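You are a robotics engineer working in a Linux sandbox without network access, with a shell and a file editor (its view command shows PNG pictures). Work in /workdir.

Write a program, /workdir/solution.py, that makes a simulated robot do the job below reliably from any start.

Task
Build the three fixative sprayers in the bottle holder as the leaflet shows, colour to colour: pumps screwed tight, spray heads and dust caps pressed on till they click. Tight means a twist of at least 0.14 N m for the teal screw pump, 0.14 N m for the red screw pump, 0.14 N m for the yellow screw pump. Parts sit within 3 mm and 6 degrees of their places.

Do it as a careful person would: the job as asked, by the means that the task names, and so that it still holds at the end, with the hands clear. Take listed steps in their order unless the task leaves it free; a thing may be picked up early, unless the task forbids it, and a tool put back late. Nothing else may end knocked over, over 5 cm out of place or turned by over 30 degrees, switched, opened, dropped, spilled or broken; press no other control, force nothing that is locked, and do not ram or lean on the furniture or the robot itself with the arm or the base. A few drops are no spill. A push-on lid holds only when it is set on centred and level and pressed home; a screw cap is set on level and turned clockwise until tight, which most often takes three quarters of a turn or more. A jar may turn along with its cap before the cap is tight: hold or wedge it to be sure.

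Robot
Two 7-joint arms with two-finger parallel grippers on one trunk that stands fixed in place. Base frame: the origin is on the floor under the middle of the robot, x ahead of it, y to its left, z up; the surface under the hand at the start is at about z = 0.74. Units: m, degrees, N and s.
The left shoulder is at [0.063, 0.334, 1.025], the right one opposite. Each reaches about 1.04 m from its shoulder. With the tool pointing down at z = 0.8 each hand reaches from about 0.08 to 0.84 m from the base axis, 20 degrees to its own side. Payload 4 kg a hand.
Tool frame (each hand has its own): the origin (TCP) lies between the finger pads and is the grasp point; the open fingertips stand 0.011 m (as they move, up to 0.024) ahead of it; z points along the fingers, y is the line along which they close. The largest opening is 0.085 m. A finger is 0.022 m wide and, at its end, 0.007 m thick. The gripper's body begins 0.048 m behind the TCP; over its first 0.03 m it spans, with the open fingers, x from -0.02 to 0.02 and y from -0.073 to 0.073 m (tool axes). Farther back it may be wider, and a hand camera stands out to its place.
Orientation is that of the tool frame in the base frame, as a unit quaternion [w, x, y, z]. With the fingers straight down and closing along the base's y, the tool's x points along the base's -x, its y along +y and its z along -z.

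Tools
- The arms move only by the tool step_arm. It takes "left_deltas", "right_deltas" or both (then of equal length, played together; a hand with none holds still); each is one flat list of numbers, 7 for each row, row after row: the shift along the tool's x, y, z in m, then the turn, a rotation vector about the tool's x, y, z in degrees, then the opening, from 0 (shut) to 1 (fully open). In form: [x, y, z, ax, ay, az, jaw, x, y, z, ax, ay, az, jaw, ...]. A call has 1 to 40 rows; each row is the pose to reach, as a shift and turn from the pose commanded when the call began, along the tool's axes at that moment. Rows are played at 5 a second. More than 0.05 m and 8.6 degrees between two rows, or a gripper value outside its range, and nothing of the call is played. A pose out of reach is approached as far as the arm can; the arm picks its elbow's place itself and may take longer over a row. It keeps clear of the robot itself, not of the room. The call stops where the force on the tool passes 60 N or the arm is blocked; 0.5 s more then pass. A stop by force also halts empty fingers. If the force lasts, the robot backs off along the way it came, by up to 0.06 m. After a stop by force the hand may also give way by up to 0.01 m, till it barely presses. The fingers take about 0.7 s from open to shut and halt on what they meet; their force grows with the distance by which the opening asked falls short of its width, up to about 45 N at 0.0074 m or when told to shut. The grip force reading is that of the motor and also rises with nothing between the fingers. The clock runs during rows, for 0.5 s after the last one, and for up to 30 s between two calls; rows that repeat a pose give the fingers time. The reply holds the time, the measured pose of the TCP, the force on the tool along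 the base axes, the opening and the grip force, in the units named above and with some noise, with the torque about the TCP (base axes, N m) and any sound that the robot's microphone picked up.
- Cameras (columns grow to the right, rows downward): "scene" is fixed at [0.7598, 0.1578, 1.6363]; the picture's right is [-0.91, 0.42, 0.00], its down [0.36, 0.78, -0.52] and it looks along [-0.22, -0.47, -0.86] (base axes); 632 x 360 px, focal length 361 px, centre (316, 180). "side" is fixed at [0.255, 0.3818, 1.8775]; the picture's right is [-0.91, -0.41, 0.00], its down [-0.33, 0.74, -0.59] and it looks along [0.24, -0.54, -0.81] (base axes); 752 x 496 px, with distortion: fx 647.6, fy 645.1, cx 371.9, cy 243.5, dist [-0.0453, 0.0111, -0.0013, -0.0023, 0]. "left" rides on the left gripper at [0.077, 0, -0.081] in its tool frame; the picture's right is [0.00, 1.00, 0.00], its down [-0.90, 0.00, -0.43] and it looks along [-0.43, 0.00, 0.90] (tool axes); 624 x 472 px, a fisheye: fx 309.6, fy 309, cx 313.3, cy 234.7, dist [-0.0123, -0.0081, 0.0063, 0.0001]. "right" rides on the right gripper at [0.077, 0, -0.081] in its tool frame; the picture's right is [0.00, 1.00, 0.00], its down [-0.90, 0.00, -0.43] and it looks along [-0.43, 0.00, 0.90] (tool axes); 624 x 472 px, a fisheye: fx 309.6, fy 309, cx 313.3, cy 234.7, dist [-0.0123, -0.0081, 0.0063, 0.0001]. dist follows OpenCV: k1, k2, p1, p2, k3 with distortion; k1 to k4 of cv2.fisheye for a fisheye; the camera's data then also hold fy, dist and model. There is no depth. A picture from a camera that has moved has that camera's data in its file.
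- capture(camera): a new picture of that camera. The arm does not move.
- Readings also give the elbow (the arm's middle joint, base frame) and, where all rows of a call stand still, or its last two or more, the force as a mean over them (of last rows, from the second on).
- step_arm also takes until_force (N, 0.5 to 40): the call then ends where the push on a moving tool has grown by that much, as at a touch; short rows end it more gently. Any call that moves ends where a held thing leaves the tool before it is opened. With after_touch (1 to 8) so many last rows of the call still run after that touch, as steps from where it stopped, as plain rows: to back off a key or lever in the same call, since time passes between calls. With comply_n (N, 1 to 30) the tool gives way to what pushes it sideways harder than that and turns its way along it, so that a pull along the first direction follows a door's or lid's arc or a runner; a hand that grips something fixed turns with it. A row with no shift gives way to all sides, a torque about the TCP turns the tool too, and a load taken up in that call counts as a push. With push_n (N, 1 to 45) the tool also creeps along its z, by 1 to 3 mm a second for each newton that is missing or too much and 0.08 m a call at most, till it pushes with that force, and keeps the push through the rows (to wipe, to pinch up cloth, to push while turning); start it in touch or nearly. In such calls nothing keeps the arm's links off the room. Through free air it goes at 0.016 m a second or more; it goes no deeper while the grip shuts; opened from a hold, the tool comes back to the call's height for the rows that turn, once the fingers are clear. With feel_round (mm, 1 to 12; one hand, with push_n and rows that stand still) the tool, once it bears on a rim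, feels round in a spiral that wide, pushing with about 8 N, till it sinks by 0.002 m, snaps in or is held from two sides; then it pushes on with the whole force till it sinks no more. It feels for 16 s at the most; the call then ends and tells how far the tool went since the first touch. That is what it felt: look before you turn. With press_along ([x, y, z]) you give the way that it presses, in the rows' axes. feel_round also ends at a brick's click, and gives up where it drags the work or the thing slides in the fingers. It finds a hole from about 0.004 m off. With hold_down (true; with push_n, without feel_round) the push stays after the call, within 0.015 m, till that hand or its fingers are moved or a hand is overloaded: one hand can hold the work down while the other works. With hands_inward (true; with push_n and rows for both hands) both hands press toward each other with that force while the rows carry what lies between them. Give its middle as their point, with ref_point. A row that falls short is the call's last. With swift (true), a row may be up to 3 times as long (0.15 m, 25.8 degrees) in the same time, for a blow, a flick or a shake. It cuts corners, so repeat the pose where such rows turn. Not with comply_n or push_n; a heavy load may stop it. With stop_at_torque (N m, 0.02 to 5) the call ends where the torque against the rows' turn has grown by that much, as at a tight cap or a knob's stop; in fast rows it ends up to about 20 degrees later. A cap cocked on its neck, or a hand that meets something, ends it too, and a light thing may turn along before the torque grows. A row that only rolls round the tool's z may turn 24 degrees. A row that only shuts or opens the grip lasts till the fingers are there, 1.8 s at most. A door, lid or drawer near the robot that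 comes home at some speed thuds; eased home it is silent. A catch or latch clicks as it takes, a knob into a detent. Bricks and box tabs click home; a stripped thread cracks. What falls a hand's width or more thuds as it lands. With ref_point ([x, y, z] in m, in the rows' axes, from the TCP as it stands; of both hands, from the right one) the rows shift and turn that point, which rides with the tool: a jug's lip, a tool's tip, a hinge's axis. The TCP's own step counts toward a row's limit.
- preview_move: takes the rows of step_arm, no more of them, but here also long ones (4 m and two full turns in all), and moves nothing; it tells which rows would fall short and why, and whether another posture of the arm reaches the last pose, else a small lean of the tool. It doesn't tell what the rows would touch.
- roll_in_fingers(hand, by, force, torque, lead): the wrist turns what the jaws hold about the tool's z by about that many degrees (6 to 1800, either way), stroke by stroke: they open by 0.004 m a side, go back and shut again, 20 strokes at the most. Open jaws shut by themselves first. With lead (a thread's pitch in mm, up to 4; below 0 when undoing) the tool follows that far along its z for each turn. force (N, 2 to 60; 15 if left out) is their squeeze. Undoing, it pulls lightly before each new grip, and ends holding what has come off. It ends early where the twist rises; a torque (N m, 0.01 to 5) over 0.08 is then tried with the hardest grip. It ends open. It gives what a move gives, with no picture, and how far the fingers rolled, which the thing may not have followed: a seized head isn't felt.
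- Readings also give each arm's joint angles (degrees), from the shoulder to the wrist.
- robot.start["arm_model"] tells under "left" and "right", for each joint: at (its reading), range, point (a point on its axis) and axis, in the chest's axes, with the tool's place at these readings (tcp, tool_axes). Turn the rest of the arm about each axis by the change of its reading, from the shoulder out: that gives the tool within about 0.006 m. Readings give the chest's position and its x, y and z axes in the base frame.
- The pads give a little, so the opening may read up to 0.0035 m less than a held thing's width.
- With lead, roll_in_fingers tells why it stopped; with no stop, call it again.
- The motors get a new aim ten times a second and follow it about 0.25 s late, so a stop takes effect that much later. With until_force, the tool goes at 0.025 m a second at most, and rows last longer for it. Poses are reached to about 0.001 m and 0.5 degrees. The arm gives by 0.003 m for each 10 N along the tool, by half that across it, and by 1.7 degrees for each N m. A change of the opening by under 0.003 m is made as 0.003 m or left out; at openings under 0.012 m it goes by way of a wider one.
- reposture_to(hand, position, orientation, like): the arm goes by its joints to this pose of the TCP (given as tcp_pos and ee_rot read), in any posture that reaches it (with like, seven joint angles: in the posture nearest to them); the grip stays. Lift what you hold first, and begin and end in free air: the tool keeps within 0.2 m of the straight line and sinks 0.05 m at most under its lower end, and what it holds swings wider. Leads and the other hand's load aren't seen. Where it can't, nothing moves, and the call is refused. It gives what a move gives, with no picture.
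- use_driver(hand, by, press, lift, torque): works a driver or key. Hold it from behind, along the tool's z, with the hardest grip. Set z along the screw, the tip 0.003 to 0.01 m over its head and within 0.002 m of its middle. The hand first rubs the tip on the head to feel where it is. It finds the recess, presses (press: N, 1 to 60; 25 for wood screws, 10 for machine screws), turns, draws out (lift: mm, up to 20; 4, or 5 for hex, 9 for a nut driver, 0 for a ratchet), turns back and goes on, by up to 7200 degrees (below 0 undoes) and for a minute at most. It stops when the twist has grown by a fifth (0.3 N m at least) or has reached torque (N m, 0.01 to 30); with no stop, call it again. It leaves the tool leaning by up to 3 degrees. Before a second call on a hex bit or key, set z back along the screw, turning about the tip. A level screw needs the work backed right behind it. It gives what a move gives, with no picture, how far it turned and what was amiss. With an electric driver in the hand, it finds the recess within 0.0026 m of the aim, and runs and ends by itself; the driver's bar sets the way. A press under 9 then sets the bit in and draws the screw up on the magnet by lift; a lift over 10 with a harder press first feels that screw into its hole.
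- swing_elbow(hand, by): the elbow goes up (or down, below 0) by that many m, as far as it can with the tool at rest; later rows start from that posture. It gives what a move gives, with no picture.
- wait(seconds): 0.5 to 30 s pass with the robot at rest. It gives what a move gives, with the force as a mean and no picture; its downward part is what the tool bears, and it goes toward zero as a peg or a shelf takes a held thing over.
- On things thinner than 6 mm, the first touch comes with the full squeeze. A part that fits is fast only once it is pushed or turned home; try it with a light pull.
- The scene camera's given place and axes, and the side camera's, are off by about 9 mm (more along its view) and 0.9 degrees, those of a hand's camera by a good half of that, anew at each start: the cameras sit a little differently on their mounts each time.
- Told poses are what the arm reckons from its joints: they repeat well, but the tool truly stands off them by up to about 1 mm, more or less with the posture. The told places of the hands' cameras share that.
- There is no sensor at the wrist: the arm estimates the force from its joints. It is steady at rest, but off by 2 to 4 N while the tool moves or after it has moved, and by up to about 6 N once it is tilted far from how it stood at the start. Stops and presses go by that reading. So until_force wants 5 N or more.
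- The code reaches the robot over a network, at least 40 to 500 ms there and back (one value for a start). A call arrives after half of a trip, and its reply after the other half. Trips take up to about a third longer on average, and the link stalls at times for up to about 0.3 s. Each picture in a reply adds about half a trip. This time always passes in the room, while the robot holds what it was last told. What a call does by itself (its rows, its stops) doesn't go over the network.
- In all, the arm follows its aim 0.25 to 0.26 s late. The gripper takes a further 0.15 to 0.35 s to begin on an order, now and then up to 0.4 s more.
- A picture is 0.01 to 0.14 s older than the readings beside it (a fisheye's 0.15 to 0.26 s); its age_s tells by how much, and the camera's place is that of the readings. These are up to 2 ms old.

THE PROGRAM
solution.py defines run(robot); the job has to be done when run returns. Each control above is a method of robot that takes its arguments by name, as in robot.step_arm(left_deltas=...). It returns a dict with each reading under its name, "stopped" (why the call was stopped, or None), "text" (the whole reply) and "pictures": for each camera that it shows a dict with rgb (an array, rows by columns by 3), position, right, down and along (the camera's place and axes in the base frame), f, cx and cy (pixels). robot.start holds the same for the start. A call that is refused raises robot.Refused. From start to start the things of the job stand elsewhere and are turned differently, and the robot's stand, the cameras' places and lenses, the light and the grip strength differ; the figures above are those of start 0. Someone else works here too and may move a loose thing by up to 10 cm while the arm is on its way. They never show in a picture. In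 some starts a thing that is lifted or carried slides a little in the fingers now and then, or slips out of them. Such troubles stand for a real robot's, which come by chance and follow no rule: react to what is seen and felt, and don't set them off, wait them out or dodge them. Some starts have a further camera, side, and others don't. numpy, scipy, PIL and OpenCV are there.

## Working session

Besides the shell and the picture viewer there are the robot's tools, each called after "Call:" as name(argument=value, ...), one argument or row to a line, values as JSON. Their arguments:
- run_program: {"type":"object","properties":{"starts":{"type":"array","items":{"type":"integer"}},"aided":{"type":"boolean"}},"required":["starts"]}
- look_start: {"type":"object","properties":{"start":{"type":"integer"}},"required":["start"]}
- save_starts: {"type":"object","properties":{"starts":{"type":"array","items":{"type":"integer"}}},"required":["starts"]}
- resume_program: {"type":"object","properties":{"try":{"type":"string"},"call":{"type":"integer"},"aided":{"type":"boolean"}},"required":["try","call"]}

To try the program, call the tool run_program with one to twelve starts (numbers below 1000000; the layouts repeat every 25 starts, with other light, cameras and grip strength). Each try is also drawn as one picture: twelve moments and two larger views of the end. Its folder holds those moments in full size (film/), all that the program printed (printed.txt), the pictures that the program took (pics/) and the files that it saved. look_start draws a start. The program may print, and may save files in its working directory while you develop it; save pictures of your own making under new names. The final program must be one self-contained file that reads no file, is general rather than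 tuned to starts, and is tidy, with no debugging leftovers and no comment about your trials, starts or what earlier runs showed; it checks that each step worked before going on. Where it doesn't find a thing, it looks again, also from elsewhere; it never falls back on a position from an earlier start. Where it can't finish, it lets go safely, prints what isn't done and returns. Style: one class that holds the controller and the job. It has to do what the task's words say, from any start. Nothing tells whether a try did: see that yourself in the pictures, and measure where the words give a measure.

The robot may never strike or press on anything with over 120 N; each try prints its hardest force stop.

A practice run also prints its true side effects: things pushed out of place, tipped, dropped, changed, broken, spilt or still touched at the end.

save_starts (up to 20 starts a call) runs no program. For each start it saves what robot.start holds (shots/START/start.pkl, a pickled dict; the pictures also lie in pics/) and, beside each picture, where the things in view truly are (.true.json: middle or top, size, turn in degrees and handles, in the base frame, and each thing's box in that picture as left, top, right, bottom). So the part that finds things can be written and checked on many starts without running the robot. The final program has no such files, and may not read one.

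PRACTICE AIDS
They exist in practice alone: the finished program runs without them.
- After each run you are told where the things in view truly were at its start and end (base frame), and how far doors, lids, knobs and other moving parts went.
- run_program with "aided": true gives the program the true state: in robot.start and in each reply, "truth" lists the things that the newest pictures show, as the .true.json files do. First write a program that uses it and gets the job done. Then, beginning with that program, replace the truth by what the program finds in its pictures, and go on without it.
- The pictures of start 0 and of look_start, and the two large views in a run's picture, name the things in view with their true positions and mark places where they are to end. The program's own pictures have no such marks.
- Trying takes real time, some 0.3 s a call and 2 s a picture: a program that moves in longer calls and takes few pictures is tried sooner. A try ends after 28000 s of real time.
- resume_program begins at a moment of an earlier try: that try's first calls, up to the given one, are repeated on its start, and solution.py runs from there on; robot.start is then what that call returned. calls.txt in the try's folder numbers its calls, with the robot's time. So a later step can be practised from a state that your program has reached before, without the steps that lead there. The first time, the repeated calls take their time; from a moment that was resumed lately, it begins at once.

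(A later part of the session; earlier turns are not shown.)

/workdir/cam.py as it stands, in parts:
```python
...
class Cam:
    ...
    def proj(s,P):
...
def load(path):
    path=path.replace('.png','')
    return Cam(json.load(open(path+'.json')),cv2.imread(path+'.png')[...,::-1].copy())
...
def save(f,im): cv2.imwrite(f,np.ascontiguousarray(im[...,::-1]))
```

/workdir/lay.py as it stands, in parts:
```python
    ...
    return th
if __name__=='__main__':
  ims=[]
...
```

View /workdir/m1.png

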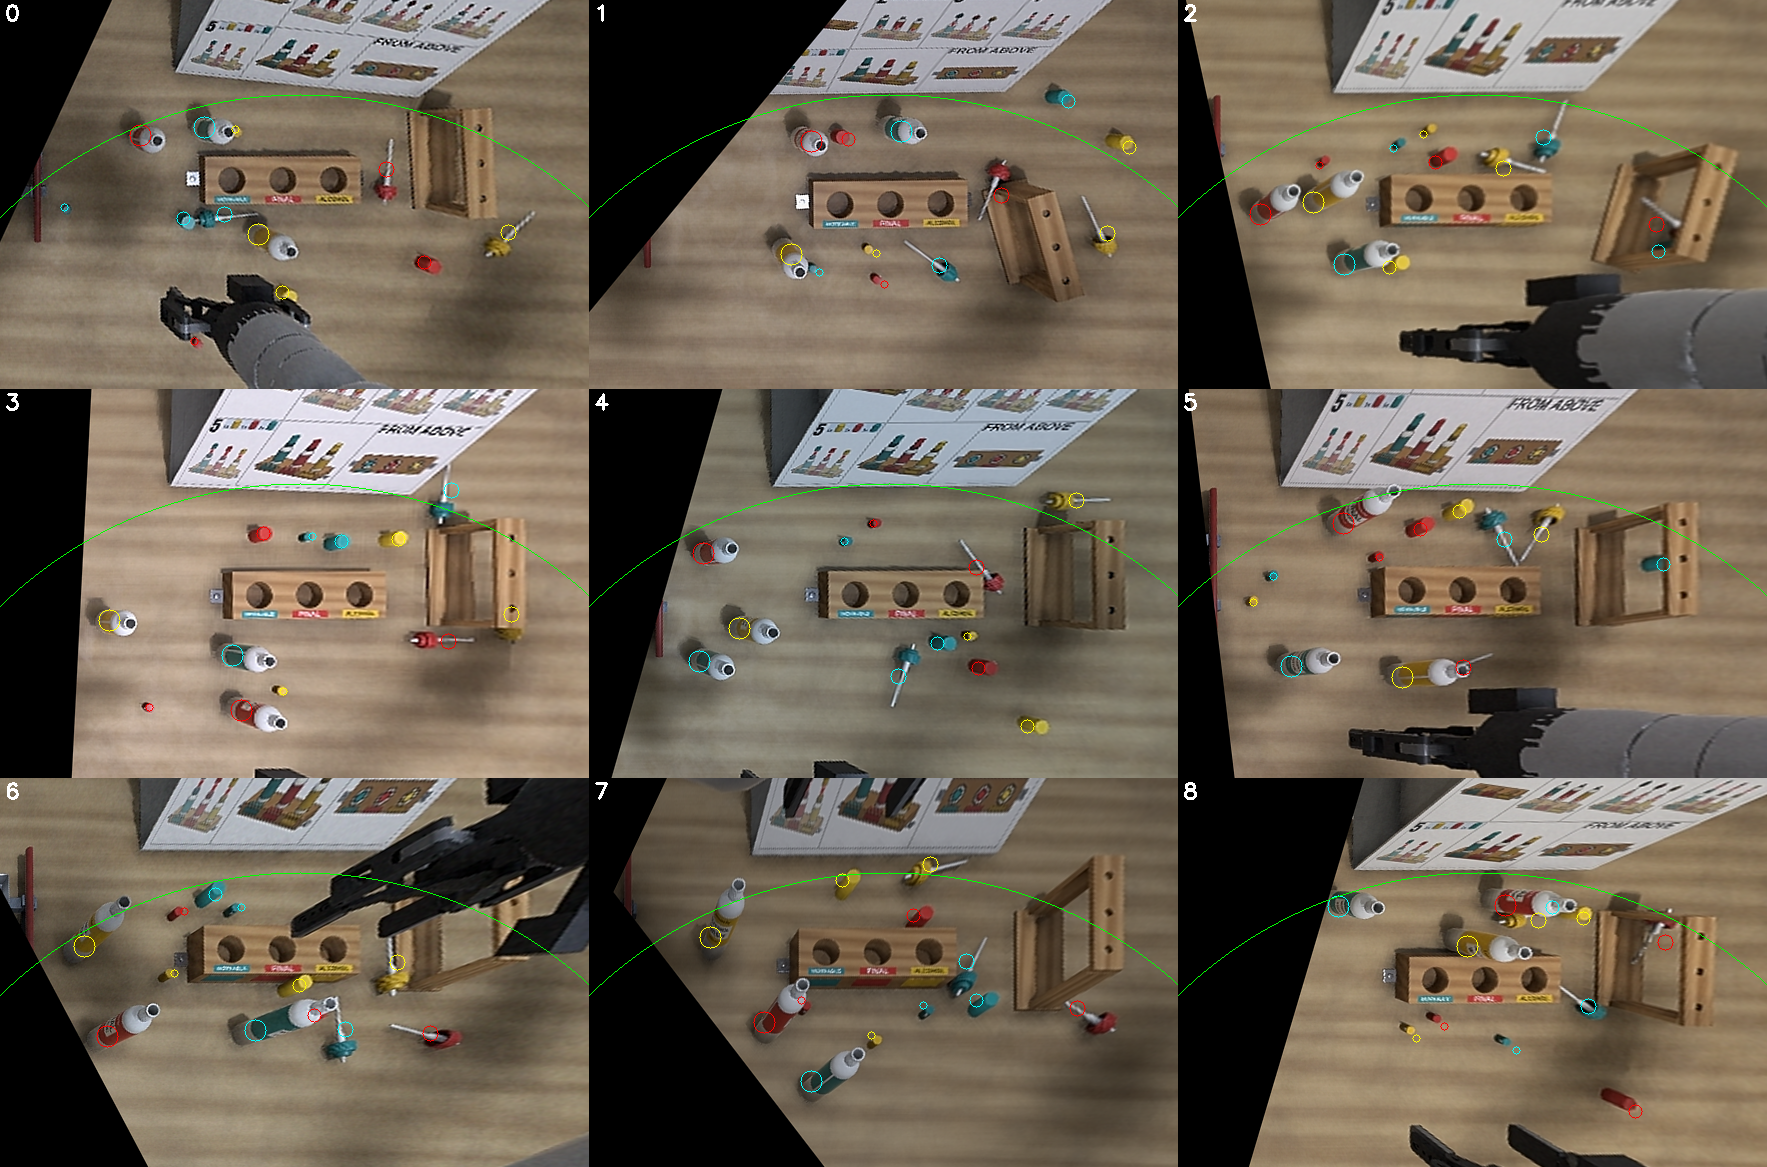

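View /workdir/m2.png

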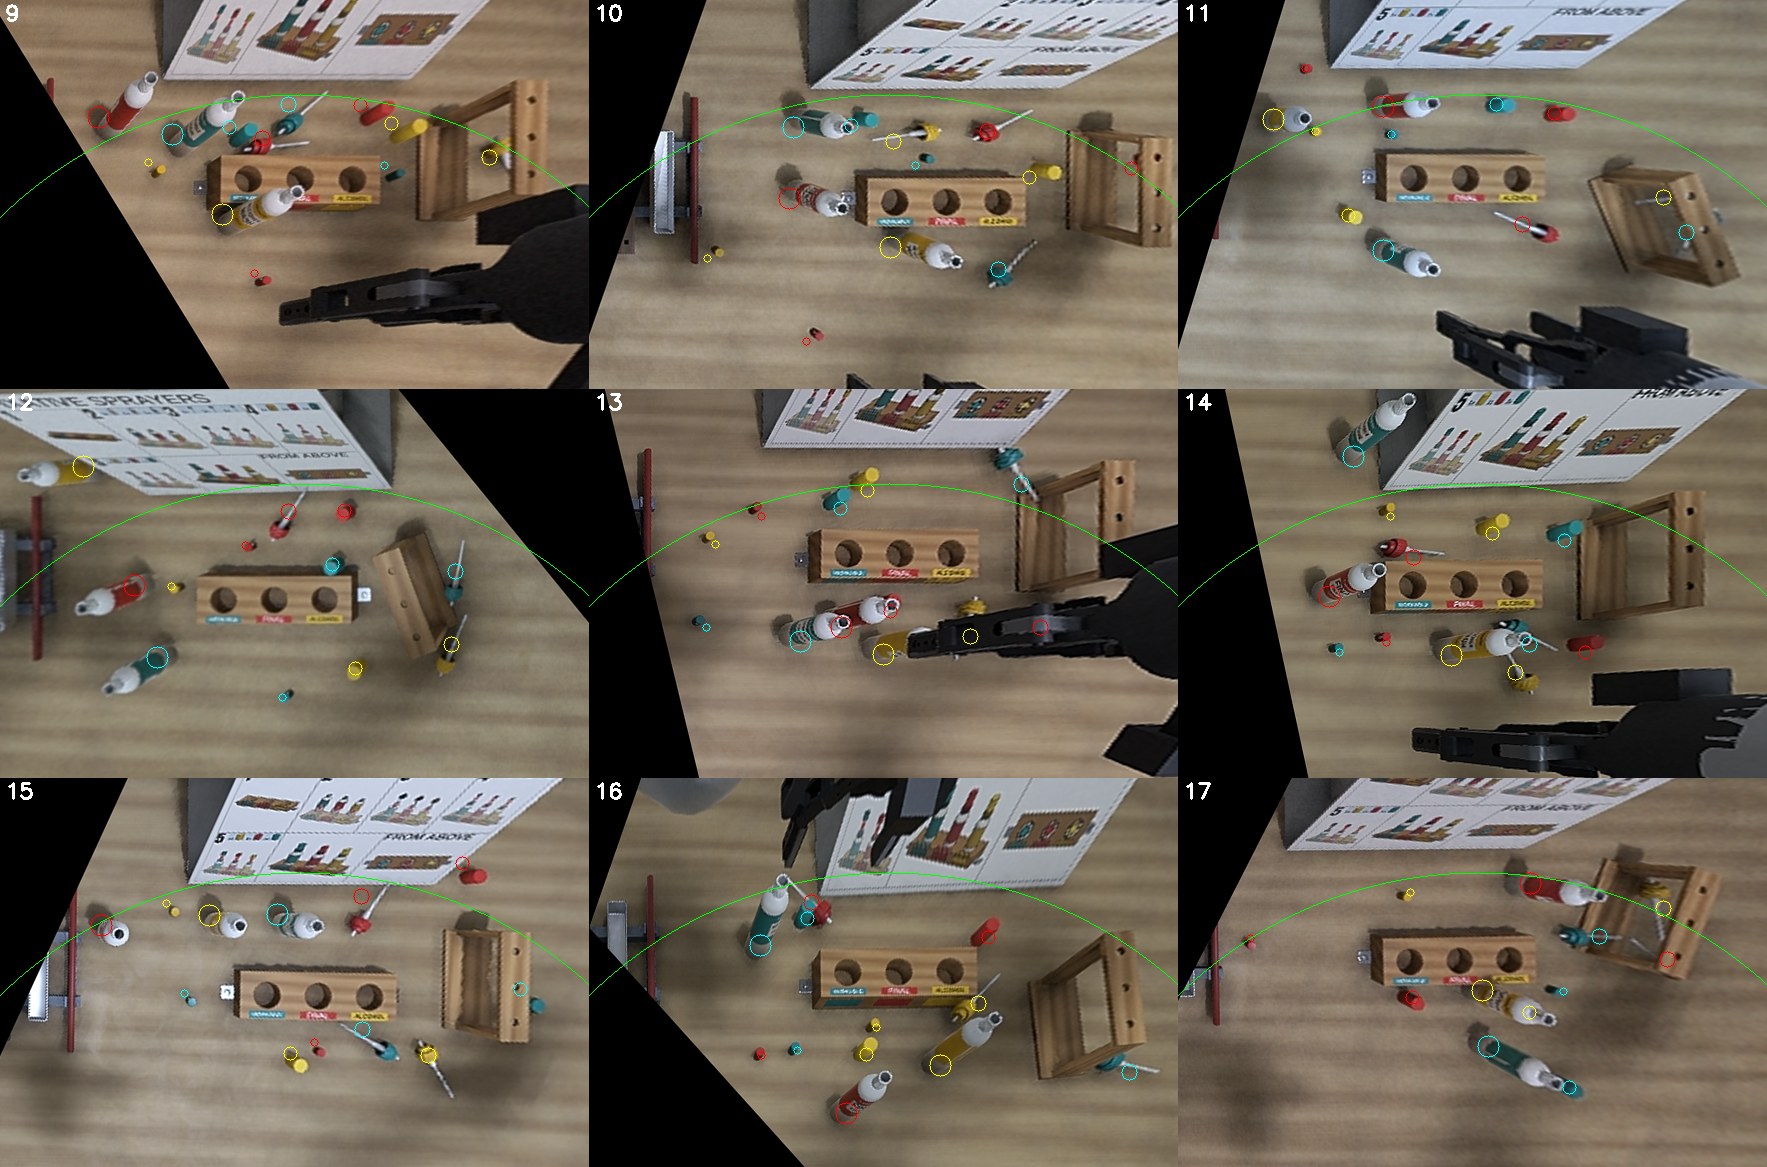

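View /workdir/m3.png

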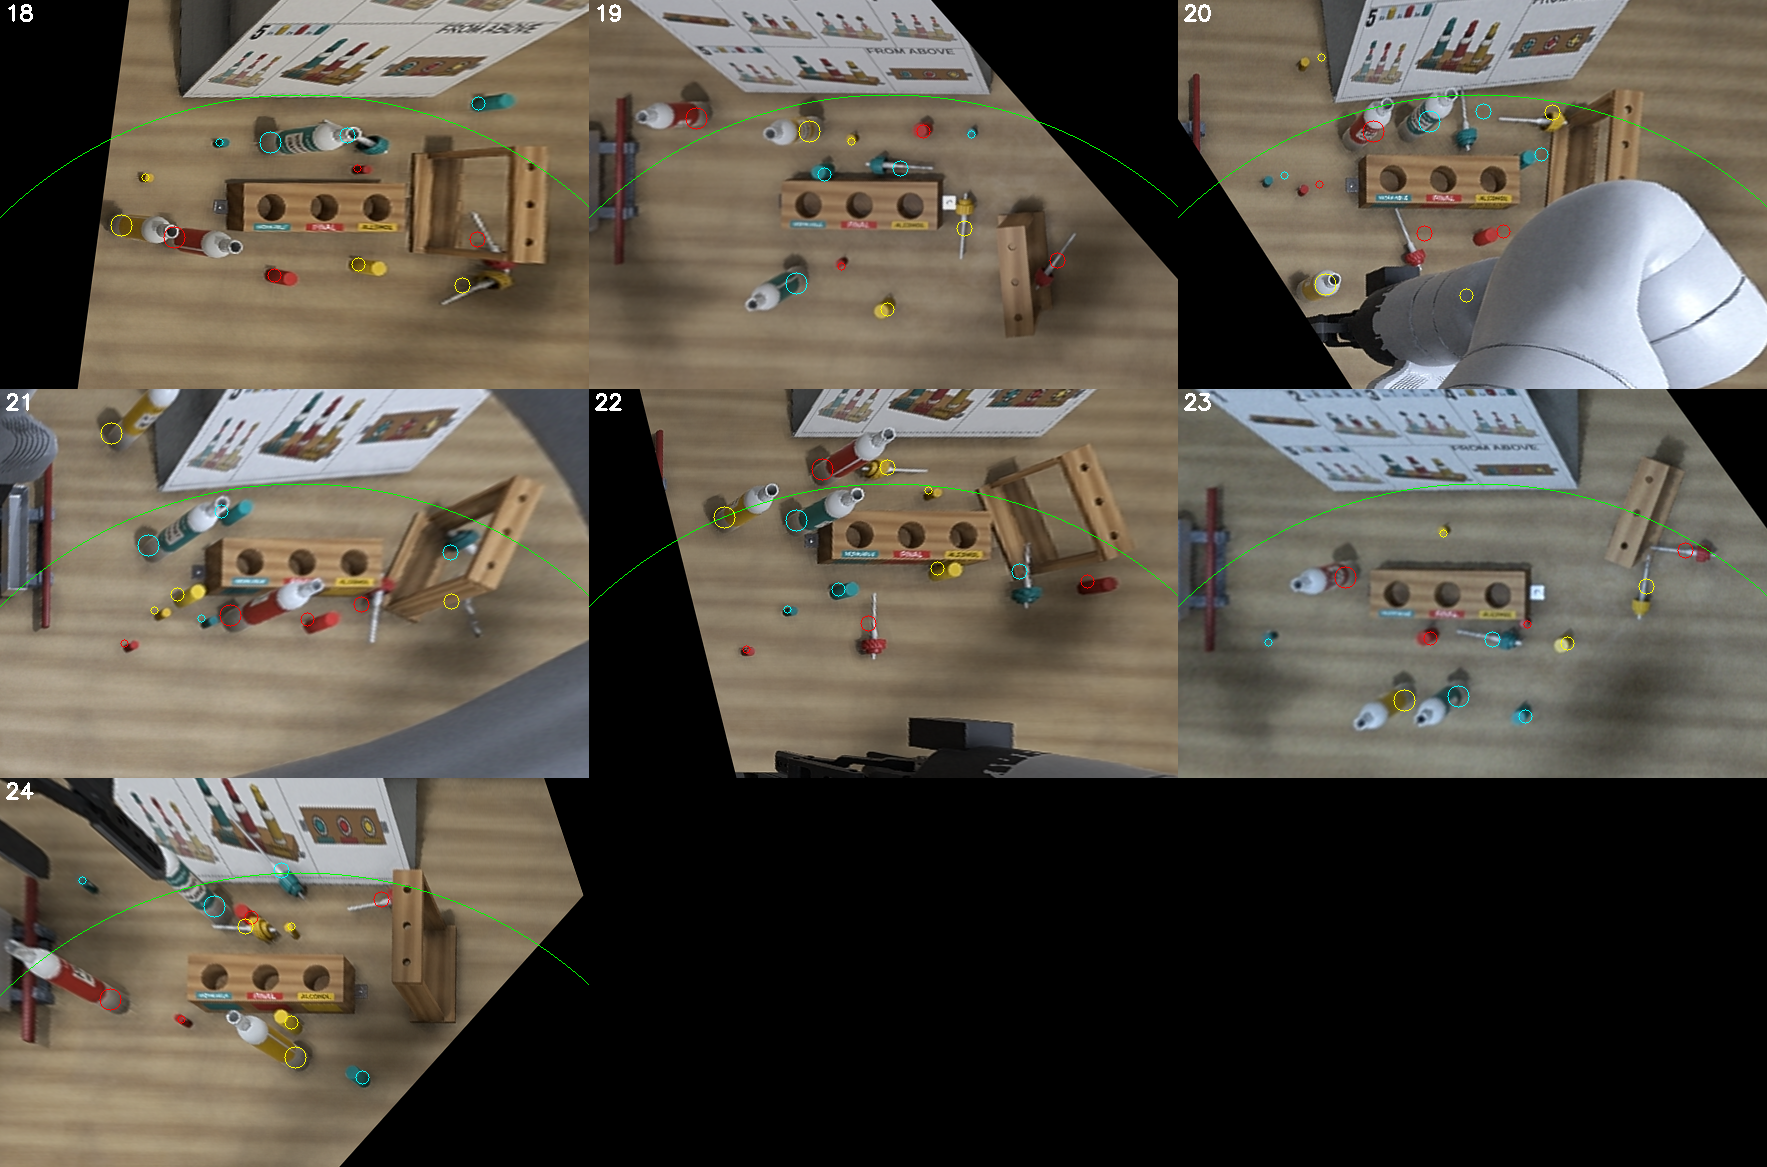

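```bash
cd /workdir; cat > base.py <<'E'
import numpy as np, cv2, pickle
from scipy.spatial.transform import Rotation as Rot

def q2R(q): return Rot.from_quat([q[1],q[2],q[3],q[0]]).as_matrix()
def R2q(R):
    q=Rot.from_matrix(R).as_quat(); return [float(q[3]),float(q[0]),float(q[1]),float(q[2])]
DOWN=np.diag([-1.,1.,-1.])
def Rz(a): return Rot.from_euler('z',a,degrees=True).as_matrix()
def Ry(a): return Rot.from_euler('y',a,degrees=True).as_matrix()
def Rx(a): return Rot.from_euler('x',a,degrees=True).as_matrix()
class C:
    def __init__(s,robot):
        s.r=robot; s.last=robot.start; s.log=[]; s.jaw={h:min(1,s.last[h+'_width']/0.085) for h in('left','right')}
        s.th={}
        s.note(robot.start)
    def note(s,r):
        for t in (r.get('truth') or []): s.th[t['name']]=t
    def pose(s,h): return np.array(s.last[h+'_tcp_pos']), q2R(s.last[h+'_ee_rot'])
    def show(s,h,tag=''):
        L=s.last
        extra=[l for l in L['text'].split('\n') if not any(l.startswith(k) for k in ('clock','left_','right_','chest','left joints','right joints'))]
        print(tag,h[0],L['clock'],L[h+'_tcp_pos'],'F',L[h+'_wrist_force'],'T',L[h+'_torque'],'w',L[h+'_width'],L[h+'_grip_force'],'q',[round(a) for a in L[h+'_joint angles']],L['stopped'],extra)
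    def call(s,name,h,tag='',**kw):
        s.last=getattr(s.r,name)(**kw); s.note(s.last); s.show(h,tag); return s.last
    def rows(s,h,rows,tag='',**kw):
        return s.call('step_arm',h,tag,**{h+'_deltas':[float(x) for r in rows for x in r]},**kw)
    def move(s,h,p,R=None,jaw=None,step=0.04,tag='',hold=1,**kw):
        p0,R0=s.pose(h)
        if R is None: R=R0
        if jaw is not None: s.jaw[h]=jaw
        d=R0.T@(np.array(p)-p0); rv=Rot.from_matrix(R0.T@R).as_rotvec(degrees=True)
        n=int(max(1,np.ceil(np.linalg.norm(d)/step),np.ceil(np.linalg.norm(rv)/8)))
        n=min(n,40-hold)
        rows=[list(d*i/n)+list(rv*i/n)+[s.jaw[h]] for i in range(1,n+1)]
        return s.rows(h,rows+rows[-1:]*hold,tag,**kw)
    def rel(s,h,d,**kw): return s.move(h,s.pose(h)[0]+np.array(d),**kw)
    def grip(s,h,w):
        s.jaw[h]=min(1,max(0,w/0.085)); return s.rows(h,[[0]*6+[s.jaw[h]]]*3,'grip')
    def cap(s,c,tag=''):
        r=s.r.capture(camera=c); s.note(r)
        p=dict(r['pictures'][c]); p.update(cam=c,tag=tag,read={k:v for k,v in s.last.items() if k not in('pictures',)},truth=r.get('truth')); s.log.append(p)
        pickle.dump(s.log,open('log.pkl','wb')); return p
    def t(s,n):
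        t=s.th[n]; print('   TRUTH',n,{k:v for k,v in t.items() if k not in('name','box','size')}); return np.array(t['centre'])
    def look(s,h,target,dist,yaw,tilt=0):
        R=Rz(yaw)@Ry(-tilt)@DOWN
        cam=np.array(target)-dist*R@np.array([-0.43,0,0.903])
        return cam-R@np.array([0.077,0,-0.081]),R
E
cat base.py > solution.py; cat >> solution.py <<'E'
def run(robot):
    c=C(robot)
    c.move('left',[0.45,0.25,1.05],DOWN)
    H=[0.595,-0.333,0.77]
    for yaw,tilt,d in [(0,-25,0.25),(0,10,0.25),(60,0,0.25),(120,0,0.25),(180,0,0.25),(180,-25,0.25),(240,0,0.25),(300,0,0.25),(240,-10,0.32),(120,-10,0.32),(60,-10,0.2),(0,-10,0.2)]:
        p,R=c.look('right',H,d,yaw,tilt); c.move('right',p,R,hold=2); c.cap('right','cal')
    c.move('right',[0.5,-0.2,0.95],Rz(0)@DOWN)
    # left camera looks at the right gripper from the side
    Rl=Rz(-90)@Ry(-65)@DOWN
    cam=np.array([0.5,0.10,1.03]); c.move('left',cam-Rl@np.array([0.077,0,-0.081]),Rl); c.cap('left','grip')
    c.move('right',[0.5,-0.2,0.95],Rz(90)@DOWN); c.cap('left','grip')
    c.grip('right',0.04); c.cap('left','grip'); c.cap('right','grip')
    c.grip('right',0.015); c.cap('left','grip'); c.cap('right','grip')
    c.grip('right',0.0); c.cap('left','grip'); c.cap('right','grip')
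E
```

```text
(no output)
```

Call:
run_program(
  starts=[4],
  aided=true,
)

```text
start 4: the program ran to its end; ended at 51 s after 39 calls; force stops 0; side effects: none; picture: runs/005_start4/film.png
truly, at the start (base frame, m): small teal bottle middle [0.487, -0.008, 0.796], turned 8.0 degrees; small red bottle middle [0.67, -0.014, 0.796], turned 56.0 degrees; small yellow bottle middle [0.543, -0.075, 0.796], turned 111.0 degrees; teal screw pump middle [0.461, -0.346, 0.753], turned -116.0 degrees; teal spray head middle [0.691, -0.254, 0.748], turned -159.0 degrees; teal dust cap middle [0.517, -0.413, 0.754], turned 53.0 degrees; red screw pump middle [0.647, -0.479, 0.753], turned 117.0 degrees; red spray head middle [0.722, -0.303, 0.748], turned -37.0 degrees; red dust cap middle [0.475, -0.482, 0.754], turned 29.0 degrees; yellow screw pump middle [0.76, -0.648, 0.753], turned -6.0 degrees; yellow spray head middle [0.529, -0.464, 0.748], turned -105.0 degrees; yellow dust cap middle [0.376, -0.566, 0.754], turned 21.0 degrees; red hand rest stick middle [0.634, 0.071, 0.758], turned 0.0 degrees; pump stand middle [0.63, -0.608, 0.786], turned 0.0 degrees; dust trough middle [0.634, 0.128, 0.763], turned 0.0 degrees; grey batten rest middle [0.635, 0.16, 0.749], turned -90.0 degrees
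truly, at the end (base frame, m): small teal bottle middle [0.487, -0.008, 0.796], turned 8.0 degrees; small red bottle middle [0.67, -0.014, 0.796], turned 56.0 degrees; small yellow bottle middle [0.543, -0.075, 0.796], turned 111.0 degrees; teal screw pump middle [0.461, -0.346, 0.753], turned -116.0 degrees; teal spray head middle [0.691, -0.254, 0.748], turned -159.0 degrees; teal dust cap middle [0.517, -0.413, 0.754], turned 53.0 degrees; red screw pump middle [0.647, -0.479, 0.753], turned 117.0 degrees; red spray head middle [0.722, -0.303, 0.748], turned -37.0 degrees; red dust cap middle [0.475, -0.482, 0.754], turned 29.0 degrees; yellow screw pump middle [0.76, -0.648, 0.753], turned -6.0 degrees; yellow spray head middle [0.529, -0.464, 0.748], turned -105.0 degrees; yellow dust cap middle [0.376, -0.566, 0.754], turned 21.0 degrees; red hand rest stick middle [0.634, 0.071, 0.758], turned 0.0 degrees; dust trough middle [0.634, 0.128, 0.763], turned 0.0 degrees; grey batten rest middle [0.635, 0.16, 0.749], turned -90.0 degrees; top rail middle [0.634, 0.188, 0.759], turned 0.0 degrees
.6293, -0.333, 0.9139] F [-1.8, -1.9, 1.2] T [0.28, -0.47, -0.1] w 0.0853 0.0 q [5, 67, 30, 24, -24, 117, -173] None []
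 r 7.7 [0.5394, -0.3331, 0.9075] F [-0.3, -0.5, -0.7] T [0.17, -0.08, -0.01] w 0.0853 0.0 q [31, 30, 46, 104, -32, 48, -151] None []
 r 10.3 [0.5795, -0.3596, 0.9148] F [-2.4, 0.0, 0.4] T [-0.04, -0.33, -0.11] w 0.0853 0.1 q [15, 37, 30, 84, -19, 64, -101] None []
 r 12.9 [0.6099, -0.3592, 0.9151] F [-1.2, 0.0, -1.3] T [-0.09, -0.22, -0.02] w 0.0853 0.1 q [5, 39, 15, 75, -10, 67, -49] None []
 r 15.6 [0.6262, -0.3329, 0.9142] F [-0.5, -0.7, -0.6] T [0.03, -0.14, -0.04] w 0.0853 0.1 q [-1, 41, 0, 71, 0, 68, 0] None []
 r 17.5 [0.5609, -0.3334, 0.9147] F [0.7, -0.8, -0.2] T [0.17, 0.06, -0.11] w 0.0853 0.1 q [-1, 21, -1, 115, 1, 19, 0] None []
 r 20.3 [0.6106, -0.306, 0.9143] F [-0.7, -1.2, 0.0] T [0.16, -0.2, -0.04] w 0.0853 0.1 q [-7, 40, -18, 75, 12, 67, 49] None []
 r 23.2 [0.5799, -0.3066, 0.9149] F [-1.2, -1.4, -2.0] T [0.22, -0.26, 0.01] w 0.0853 0.1 q [-16, 40, -33, 82, 22, 66, 100] None []
 r 25.8 [0.6063, -0.3127, 0.985] F [-0.4, -1.3, -1.4] T [0.26, -0.19, -0.15] w 0.0853 0.0 q [-16, 34, -23, 75, 5, 68, 56] None []
 r 30.0 [0.6072, -0.353, 0.9853] F [-1.0, -1.0, -0.9] T [0.12, -0.21, 0.09] w 0.0853 0.1 q [10, 32, 13, 76, 2, 68, -60] None []
 r 32.7 [0.5991, -0.3265, 0.8695] F [-0.8, -1.9, 0.5] T [0.36, -0.29, 0.07] w 0.0853 0.1 q [19, 46, 27, 76, -10, 67, -115] None []
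 r 35.3 [0.6035, -0.3331, 0.8692] F [-0.3, -1.6, -0.8] T [0.28, -0.08, 0.05] w 0.0853 0.2 q [17, 51, 36, 68, -26, 80, -162] None []
 r 37.4 [0.4991, -0.2002, 0.9509] F [-0.9, -0.7, 0.4] T [0.28, -0.17, -0.12] w 0.0853 0.0 q [50, 31, 52, 94, -26, 67, -172] None []
 l 41.8 [0.4953, 0.0158, 1.0638] F [-3.3, 0.4, -0.6] T [-0.25, -0.04, 0.42] w 0.0853 0.0 q [-12, 102, -150, 104, 90, 90, 175] None ['left hand out of reach, approached as far as the arm can: row 13 (row 13: joint 7 at its end (1 is at the shoulder); short by 0.005 m and 2.0 degrees)']
 r 45.1 [0.4999, -0.1995, 0.9502] F [-0.7, -0.6, 0.3] T [0.11, -0.2, -0.12] w 0.0853 0.0 q [35, 27, 28, 93, -14, 64, -94] None []
grip r 46.9 [0.4999, -0.1995, 0.9502] F [-0.7, -0.6, 0.3] T [0.13, -0.24, -0.1] w 0.0403 0.0 q [35, 27, 28, 93, -14, 64, -94] None []
grip r 48.6 [0.4999, -0.1996, 0.9502] F [-0.8, -0.6, 0.3] T [0.11, -0.23, -0.11] w 0.0151 0.0 q [35, 27, 28, 93, -14, 64, -94] None []
grip r 50.4 [0.4999, -0.1995, 0.9502] F [-0.7, -0.6, 0.3] T [0.1, -0.23, -0.12] w 0.0 37.3 q [35, 27, 28, 93, -14, 64, -94] None []
```

```bash
cd /workdir; ls runs/005_start4; python3 - <<'E'
import pickle, numpy as np, cv2
L=pickle.load(open('runs/005_start4/log.pkl','rb'))
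print(len(L)); print(L[0]['truth'][:2])
def M(ims,cols):
    ims=list(ims)+[ims[0]*0]*(-len(ims)%cols)
    return np.vstack([np.hstack(ims[i:i+cols]) for i in range(0,len(ims),cols)])
cv2.imwrite('m1.png',cv2.resize(M([p['rgb'][...,::-1] for p in L[:12]],4),None,fx=.7,fy=.7,interpolation=cv2.INTER_AREA))
g=lambda im:(255*(im/255.)**0.6).astype(np.uint8)
cv2.imwrite('m2.png',M([g(p['rgb'][...,::-1]) for p in [L[12],L[13],L[14],L[15],L[17],L[19]]],3))
E
```

```text
calls.txt
film
film.png
log.pkl
pics
printed.txt
solution.py
20
[{'name': 'small teal bottle', 'centre': [0.487, -0.008, 0.796], 'size': [0.04, 0.04, 0.112], 'yaw': 8.0, 'tilt': 0, 'foot_top_z': [0.74, 0.852]}, {'name': 'small red bottle', 'centre': [0.67, -0.014, 0.796], 'size': [0.04, 0.04, 0.112], 'yaw': 56.0, 'tilt': 0, 'foot_top_z': [0.74, 0.852]}]
```

View /workdir/m1.png

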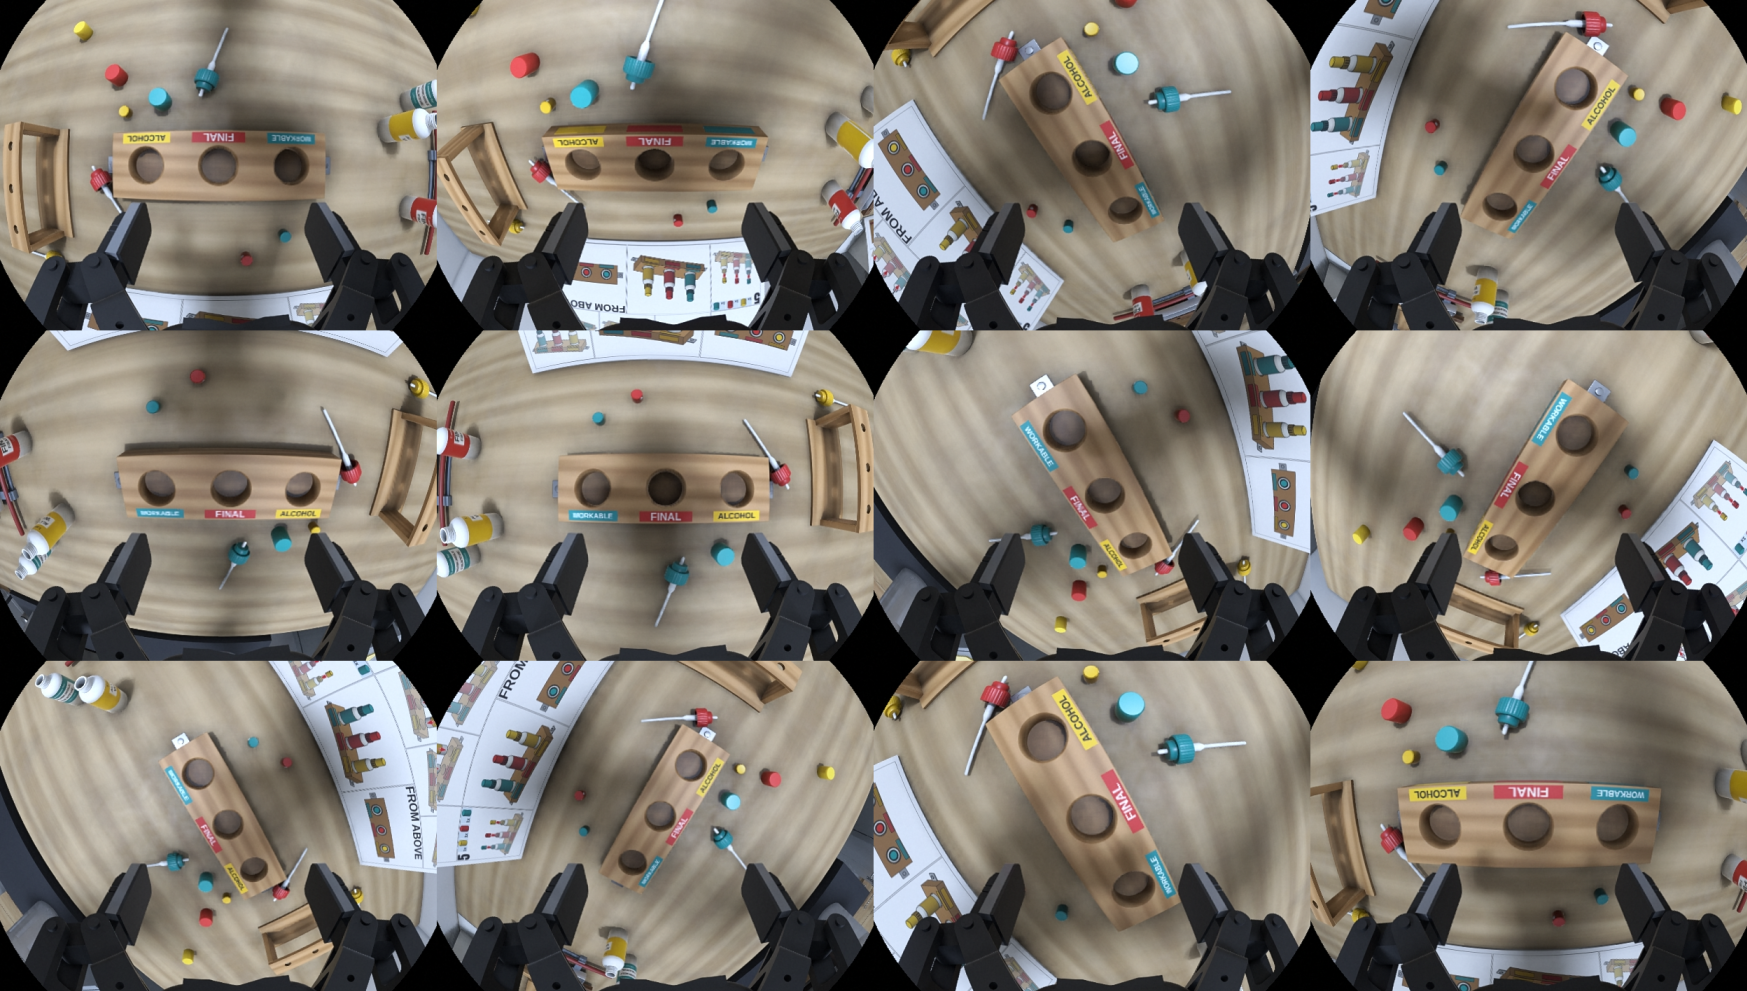

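View /workdir/m2.png

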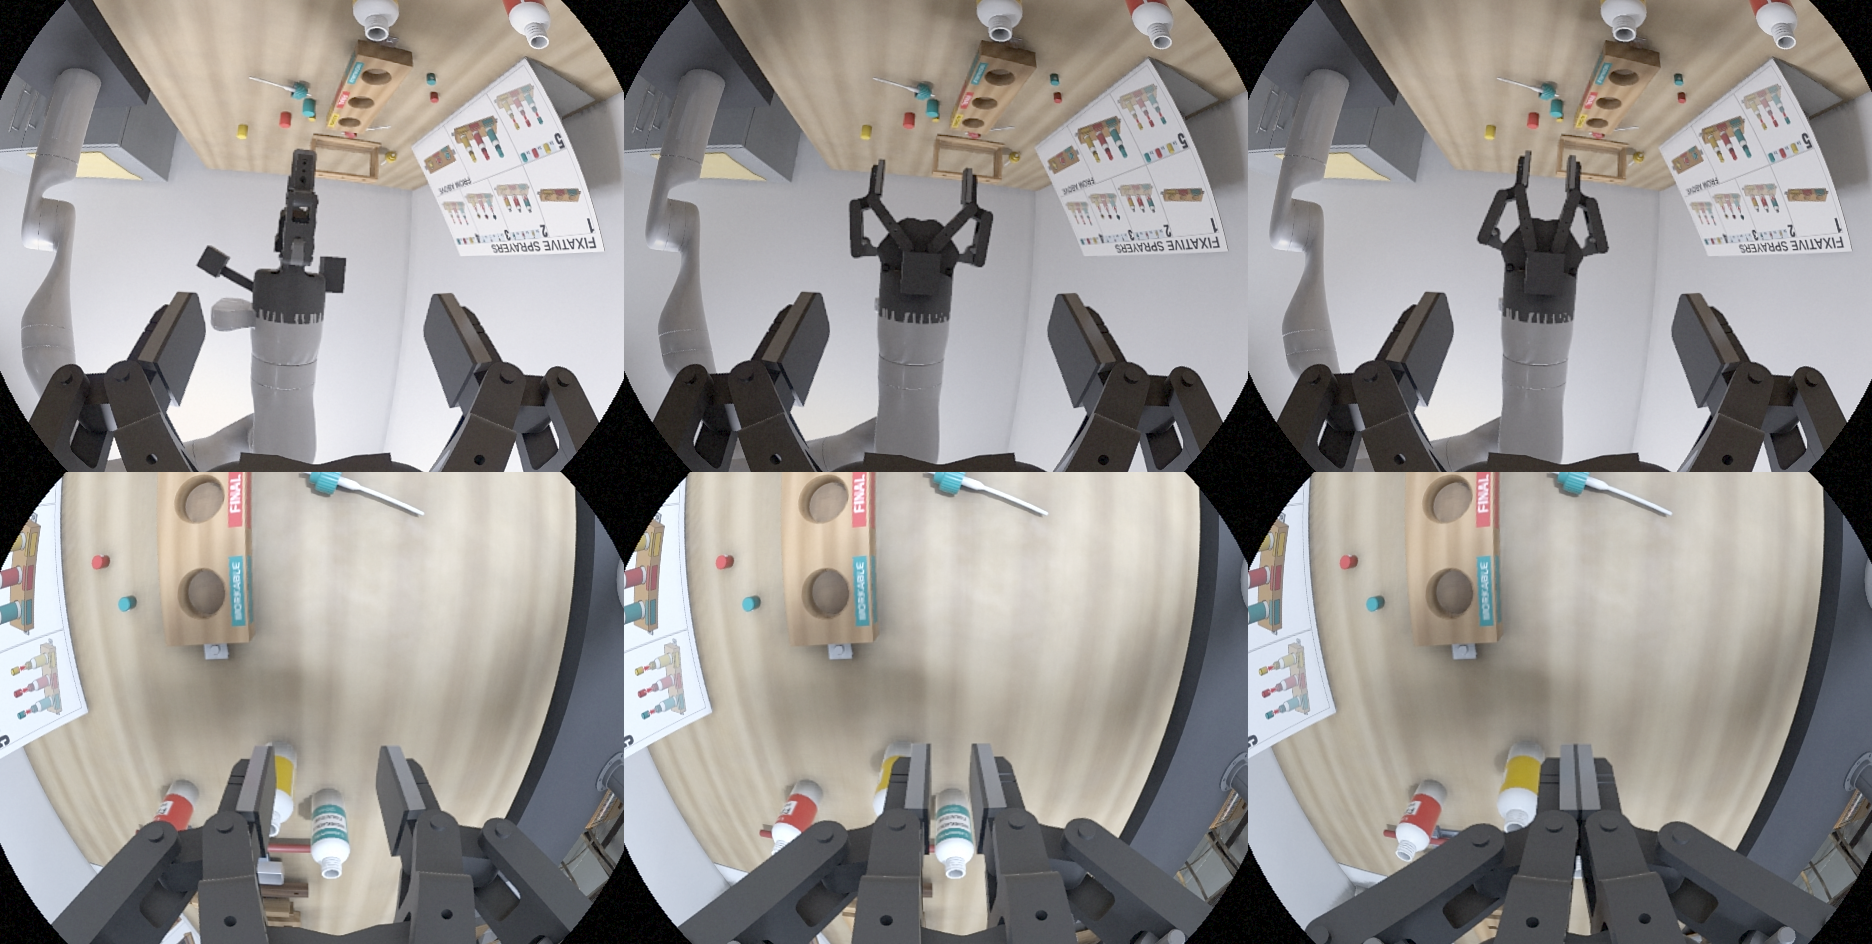

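```bash
cd /workdir; cat > col.py <<'E'
from cam import *
from lay import truth
import numpy as np
W=900; plot=np.zeros((W,W,3),np.uint8)
def chroma(rgb):
    l=np.log(cv2.GaussianBlur(rgb.astype(np.float32),(0,0),0.7)+8)
    return np.stack([l[...,0]-l[...,1],l[...,2]-l[...,1]],-1)
for s in range(25):
  for cn in ('left','right'):
    c=load(f'shots/{s}/pics/000_{cn}'); ch=chroma(c.rgb)
    X,Y=np.meshgrid(np.linspace(.33,.6,30),np.linspace(-.15,.15,30)+c.p[1]); uv=c.proj(np.stack([X,Y,X*0+.74],-1)).reshape(-1,2).astype(int)
    ok=(uv[:,0]>0)&(uv[:,0]<624)&(uv[:,1]>0)&(uv[:,1]<285); uv=uv[ok]
    wood=np.median(ch[uv[:,1],uv[:,0]],0)
    print(s,cn[0],wood.round(2),np.median(c.rgb[uv[:,1],uv[:,0]],0),end=' | ' if cn=='left' else '\n')
    m=np.zeros(c.rgb.shape[:2],bool); m[100:285,60:560]=True; m&=c.rgb.max(-1)>45
    q=(ch[m]-wood); rgb=c.rgb[m]
    x=np.clip((q[:,0]+1.5)*300,0,W-1).astype(int); y=np.clip((1.0-q[:,1])*300,0,W-1).astype(int)
    plot[y,x]=rgb
for v in np.arange(-1.5,1.6,0.25):
    cv2.line(plot,(int((v+1.5)*300),0),(int((v+1.5)*300),W),(70,70,70),1); cv2.putText(plot,'%.2f'%v,(int((v+1.5)*300),12),0,.4,(255,255,255))
for v in np.arange(-2,1.1,0.25):
    cv2.line(plot,(0,int((1-v)*300)),(W,int((1-v)*300)),(70,70,70),1); cv2.putText(plot,'%.2f'%v,(0,int((1-v)*300)),0,.4,(255,255,255))
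save('m1.png',plot)
E
python3 col.py
```

```text
0 l [ 0.07 -0.15] [184. 171. 147.] | 0 r [ 0.13 -0.2 ] [149. 131. 105.]
1 l [ 0.12 -0.12] [220. 194. 171.] | 1 r [ 0.13 -0.18] [139. 120.  99.]
2 l [ 0.11 -0.18] [181. 161. 133.] | 2 r [ 0.1  -0.19] [157.5 142.  115. ]
3 l [ 0.1  -0.11] [194.5 175.  156. ] | 3 r [ 0.12 -0.14] [174.  154.  133.5]
4 l [ 0.12 -0.15] [175. 155. 133.] | 4 r [ 0.06 -0.1 ] [135. 127. 113.]
5 l [ 0.1  -0.16] [141. 126. 107.] | 5 r [ 0.1  -0.15] [146. 128. 107.]
6 l [ 0.11 -0.17] [212. 189. 159.] | 6 r [ 0.09 -0.18] [169. 155. 128.]
7 l [ 0.11 -0.15] [184. 164. 141.] | 7 r [ 0.1  -0.18] [142. 127. 106.]
8 l [ 0.12 -0.21] [186.  164.  131.5] | 8 r [ 0.14 -0.24] [136.  117.   89.5]
9 l [ 0.09 -0.14] [201. 183. 158.] | 9 r [ 0.09 -0.16] [165. 150. 127.]
10 l [ 0.1  -0.17] [195. 176. 148.] | 10 r [ 0.06 -0.12] [149. 141. 124.]
11 l [ 0.1  -0.16] [200. 180. 153.] | 11 r [ 0.08 -0.15] [150.  137.5 116. ]
12 l [ 0.13 -0.18] [163. 142. 118.] | 12 r [ 0.13 -0.2 ] [146. 127. 100.]
13 l [ 0.1  -0.12] [171. 154. 136.] | 13 r [ 0.12 -0.15] [143. 126. 107.]
14 l [ 0.19 -0.24] [174. 143. 111.] | 14 r [ 0.15 -0.22] [146. 124.  97.]
15 l [ 0.11 -0.15] [210. 186. 160.] | 15 r [ 0.11 -0.15] [165. 148. 126.]
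16 l [ 0.1  -0.19] [191. 171. 141.] | 16 r [ 0.01 -0.15] [146.5 143.  119.5]
17 l [ 0.1  -0.12] [179.  161.5 143. ] | 17 r [ 0.11 -0.13] [119. 106.  92.]
18 l [ 0.12 -0.2 ] [191. 168. 136.] | 18 r [ 0.14 -0.23] [133. 114.  88.]
19 l [ 0.07 -0.14] [164. 152. 132.] | 19 r [ 0.11 -0.18] [133. 118.  96.]
20 l [ 0.11 -0.13] [176.  156.  136.5] | 20 r [ 0.11 -0.16] [142. 128. 107.]
21 l [ 0.09 -0.13] [180. 164. 142.] | 21 r [ 0.09 -0.15] [142.  130.  110.5]
22 l [ 0.11 -0.17] [191.  170.5 143. ] | 22 r [ 0.13 -0.18] [157. 137. 113.]
23 l [ 0.08 -0.11] [178. 161. 144.] | 23 r [ 0.12 -0.16] [147.5 132.  111. ]
24 l [ 0.14 -0.18] [180. 155. 130.] | 24 r [ 0.15 -0.2 ] [141. 121.  97.]
```

View /workdir/m1.png

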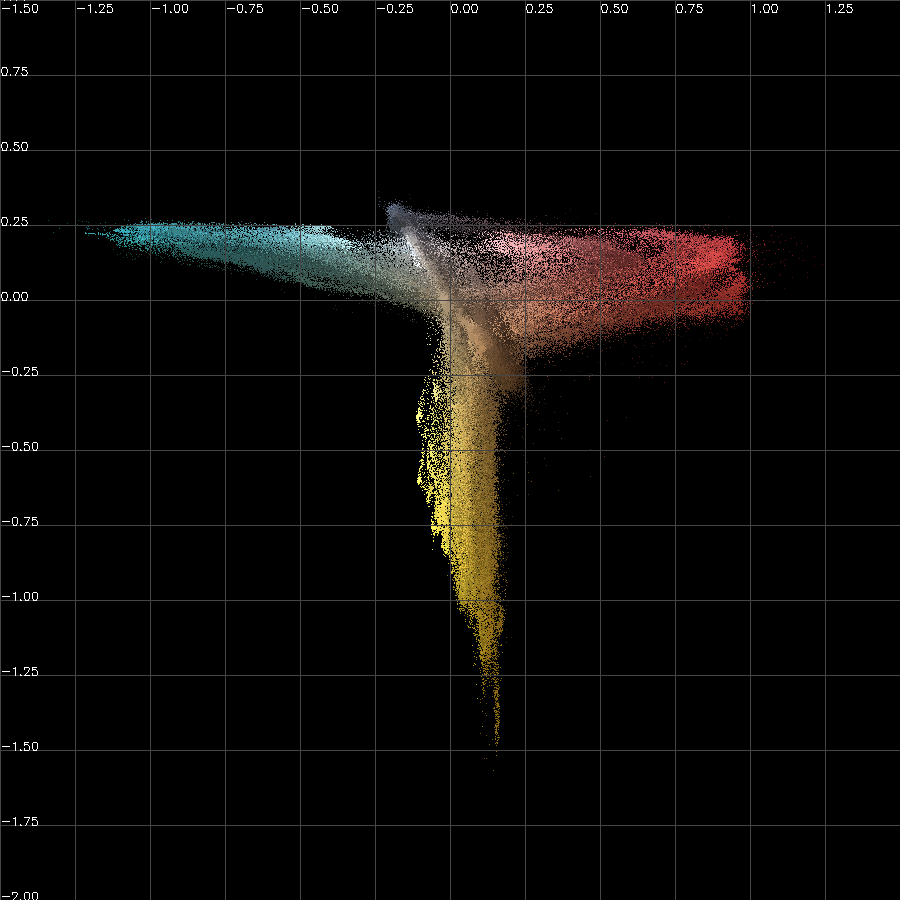

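```bash
cd /workdir; cat > cal0.py <<'E'
import pickle, numpy as np, cv2, sys
from cam import *
from scipy.optimize import least_squares
from scipy.spatial.transform import Rotation as Rot
from scipy.ndimage import map_coordinates
def corrected(p,d):
    c=Cam(p); c.p=c.p+d[:3]@c.R; c.R=Rot.from_rotvec(d[3:]).as_matrix()@c.R; return c
def model(g):
    x,y,z,yaw,pitch,r,lo,lw,lh=g
    P=[];T=[];K=[]
    for i in (1,0,-1):
        a=np.linspace(0,2*np.pi,48,endpoint=False)
        P.append(np.c_[r*np.cos(a),i*pitch+r*np.sin(a),0*a]);T.append(np.c_[-np.sin(a),np.cos(a),0*a]);K+=[0]*48
        s=np.linspace(-.45,.45,16); t=np.linspace(-.25,.25,3)
        for sg in (1,-1):
            P.append(np.c_[lo+sg*lh/2+0*s,i*pitch+s*lw,0*s]);T.append(np.tile([0,sg,0],(16,1)));K+=[1]*16
            P.append(np.c_[lo+t*lh,i*pitch+sg*lw/2+0*t,0*t]);T.append(np.tile([-sg,0,0],(3,1)));K+=[1]*3
    R=Rot.from_euler('z',yaw).as_matrix()
    return np.vstack(P)@R.T+[x,y,z],np.vstack(T)@R.T,np.array(K)
def edges(c,P,T,K,w):
    uv=c.proj(P); t=c.proj(P+1e-4*T)-uv; t/=np.linalg.norm(t,axis=1,keepdims=True); n=np.c_[t[:,1],-t[:,0]]
    s=np.arange(-w,w+.01,.25); Q=uv[:,None]+s[None,:,None]*n[:,None]
    im=cv2.GaussianBlur(c.rgb.astype(np.float32),(0,0),0.6)
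    V=np.stack([map_coordinates(im[...,k],[Q[...,1],Q[...,0]],order=3,mode='nearest') for k in range(3)],-1)
    g=np.linalg.norm(V[:,4:]-V[:,:-4],axis=-1); j=np.clip(g.argmax(1),1,g.shape[1]-2); i=np.arange(len(j))
    a,b,cc=g[i,j-1],g[i,j],g[i,j+1]; off=s[2:-2][j]+.25*np.clip(.5*(a-cc)/(a-2*b+cc-1e-9),-1,1)
    ok=(b>8)&(j>1)&(j<g.shape[1]-2)&(V.min(1).max(-1)>35)&(uv[:,1]>3)&(uv[:,1]<285)
    return uv+off[:,None]*n,n,ok
def calib(L,g,free,d0=np.zeros(6),ws=(14,8,4,2.5,2)):
    d=d0.copy(); g=np.array(g,float)
    for it,w in enumerate(ws):
        fr=free if it>1 else [0,1]
        P,T,K=model(g); E=[edges(corrected(p,d),P,T,K,w) for p in L]
        def res(x,split=False):
            gg=g.copy(); gg[fr]=x[6:]; P=model(gg)[0]
            r=[((corrected(p,x[:6]).proj(P)-q)*n).sum(1)[ok] for p,(q,n,ok) in zip(L,E)]
            return r if split else np.concatenate(r)
        o=least_squares(res,np.r_[d,g[fr]],loss='cauchy',f_scale=max(.3,w/6),x_scale=1e-3)
        d=o.x[:6]; g[fr]=o.x[6:]
    print('d',(d[:3]*1000).round(2),np.degrees(d[3:]).round(2),'g',(g*1000).round(2),[round(float(np.median(abs(r))),2) for r in res(o.x,True)])
    for p,(q,n,ok) in zip(L,E):
        o=least_squares(lambda x:((corrected(p,d).proj(model(g)[0]+x)-q)*n).sum(1)[ok],np.zeros(3),loss='cauchy',f_scale=.3,x_scale=1e-3)
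        print((o.x*1000).round(2),round(float(np.median(abs(o.fun))),3),end='; ')
    print()
    return d,g
if __name__=='__main__':
    L=pickle.load(open('runs/005_start4/log.pkl','rb'))[:12]
    d,g=calib(L,[.595,-.333,.772,0,.085,.0225,-.032,.06,.012],list(range(9)))
    pickle.dump((d,g),open('cal4.pkl','wb'))
E
python3 cal0.py
```

```text
d [-5.03  2.17  5.81] [0.08 0.05 0.28] g [ 5.9876e+02 -3.3895e+02  7.6969e+02 -5.8000e-01  8.5780e+01  2.2910e+01
 -3.2210e+01  6.0530e+01  1.2000e+01] [0.26, 0.67, 0.13, 0.21, 0.21, 0.2, 0.26, 0.25, 0.14, 0.17, 0.15, 0.18]
[-0.14 -0.1   0.45] 0.224; [-0.19  0.16 -1.03] 0.152; [ 0.01  0.02 -0.02] 0.135; [0.27 0.03 0.35] 0.129; [0.05 0.22 0.42] 0.141; [-0.02  0.09 -0.24] 0.179; [ 0.38 -0.06  0.58] 0.151; [ 0.22 -0.22 -0.08] 0.103; [-0.22 -0.17 -0.56] 0.135; [-0.12 -0.23 -0.22] 0.151; [0.01 0.   0.27] 0.131; [ 0.02  0.07 -0.03] 0.174; 
```

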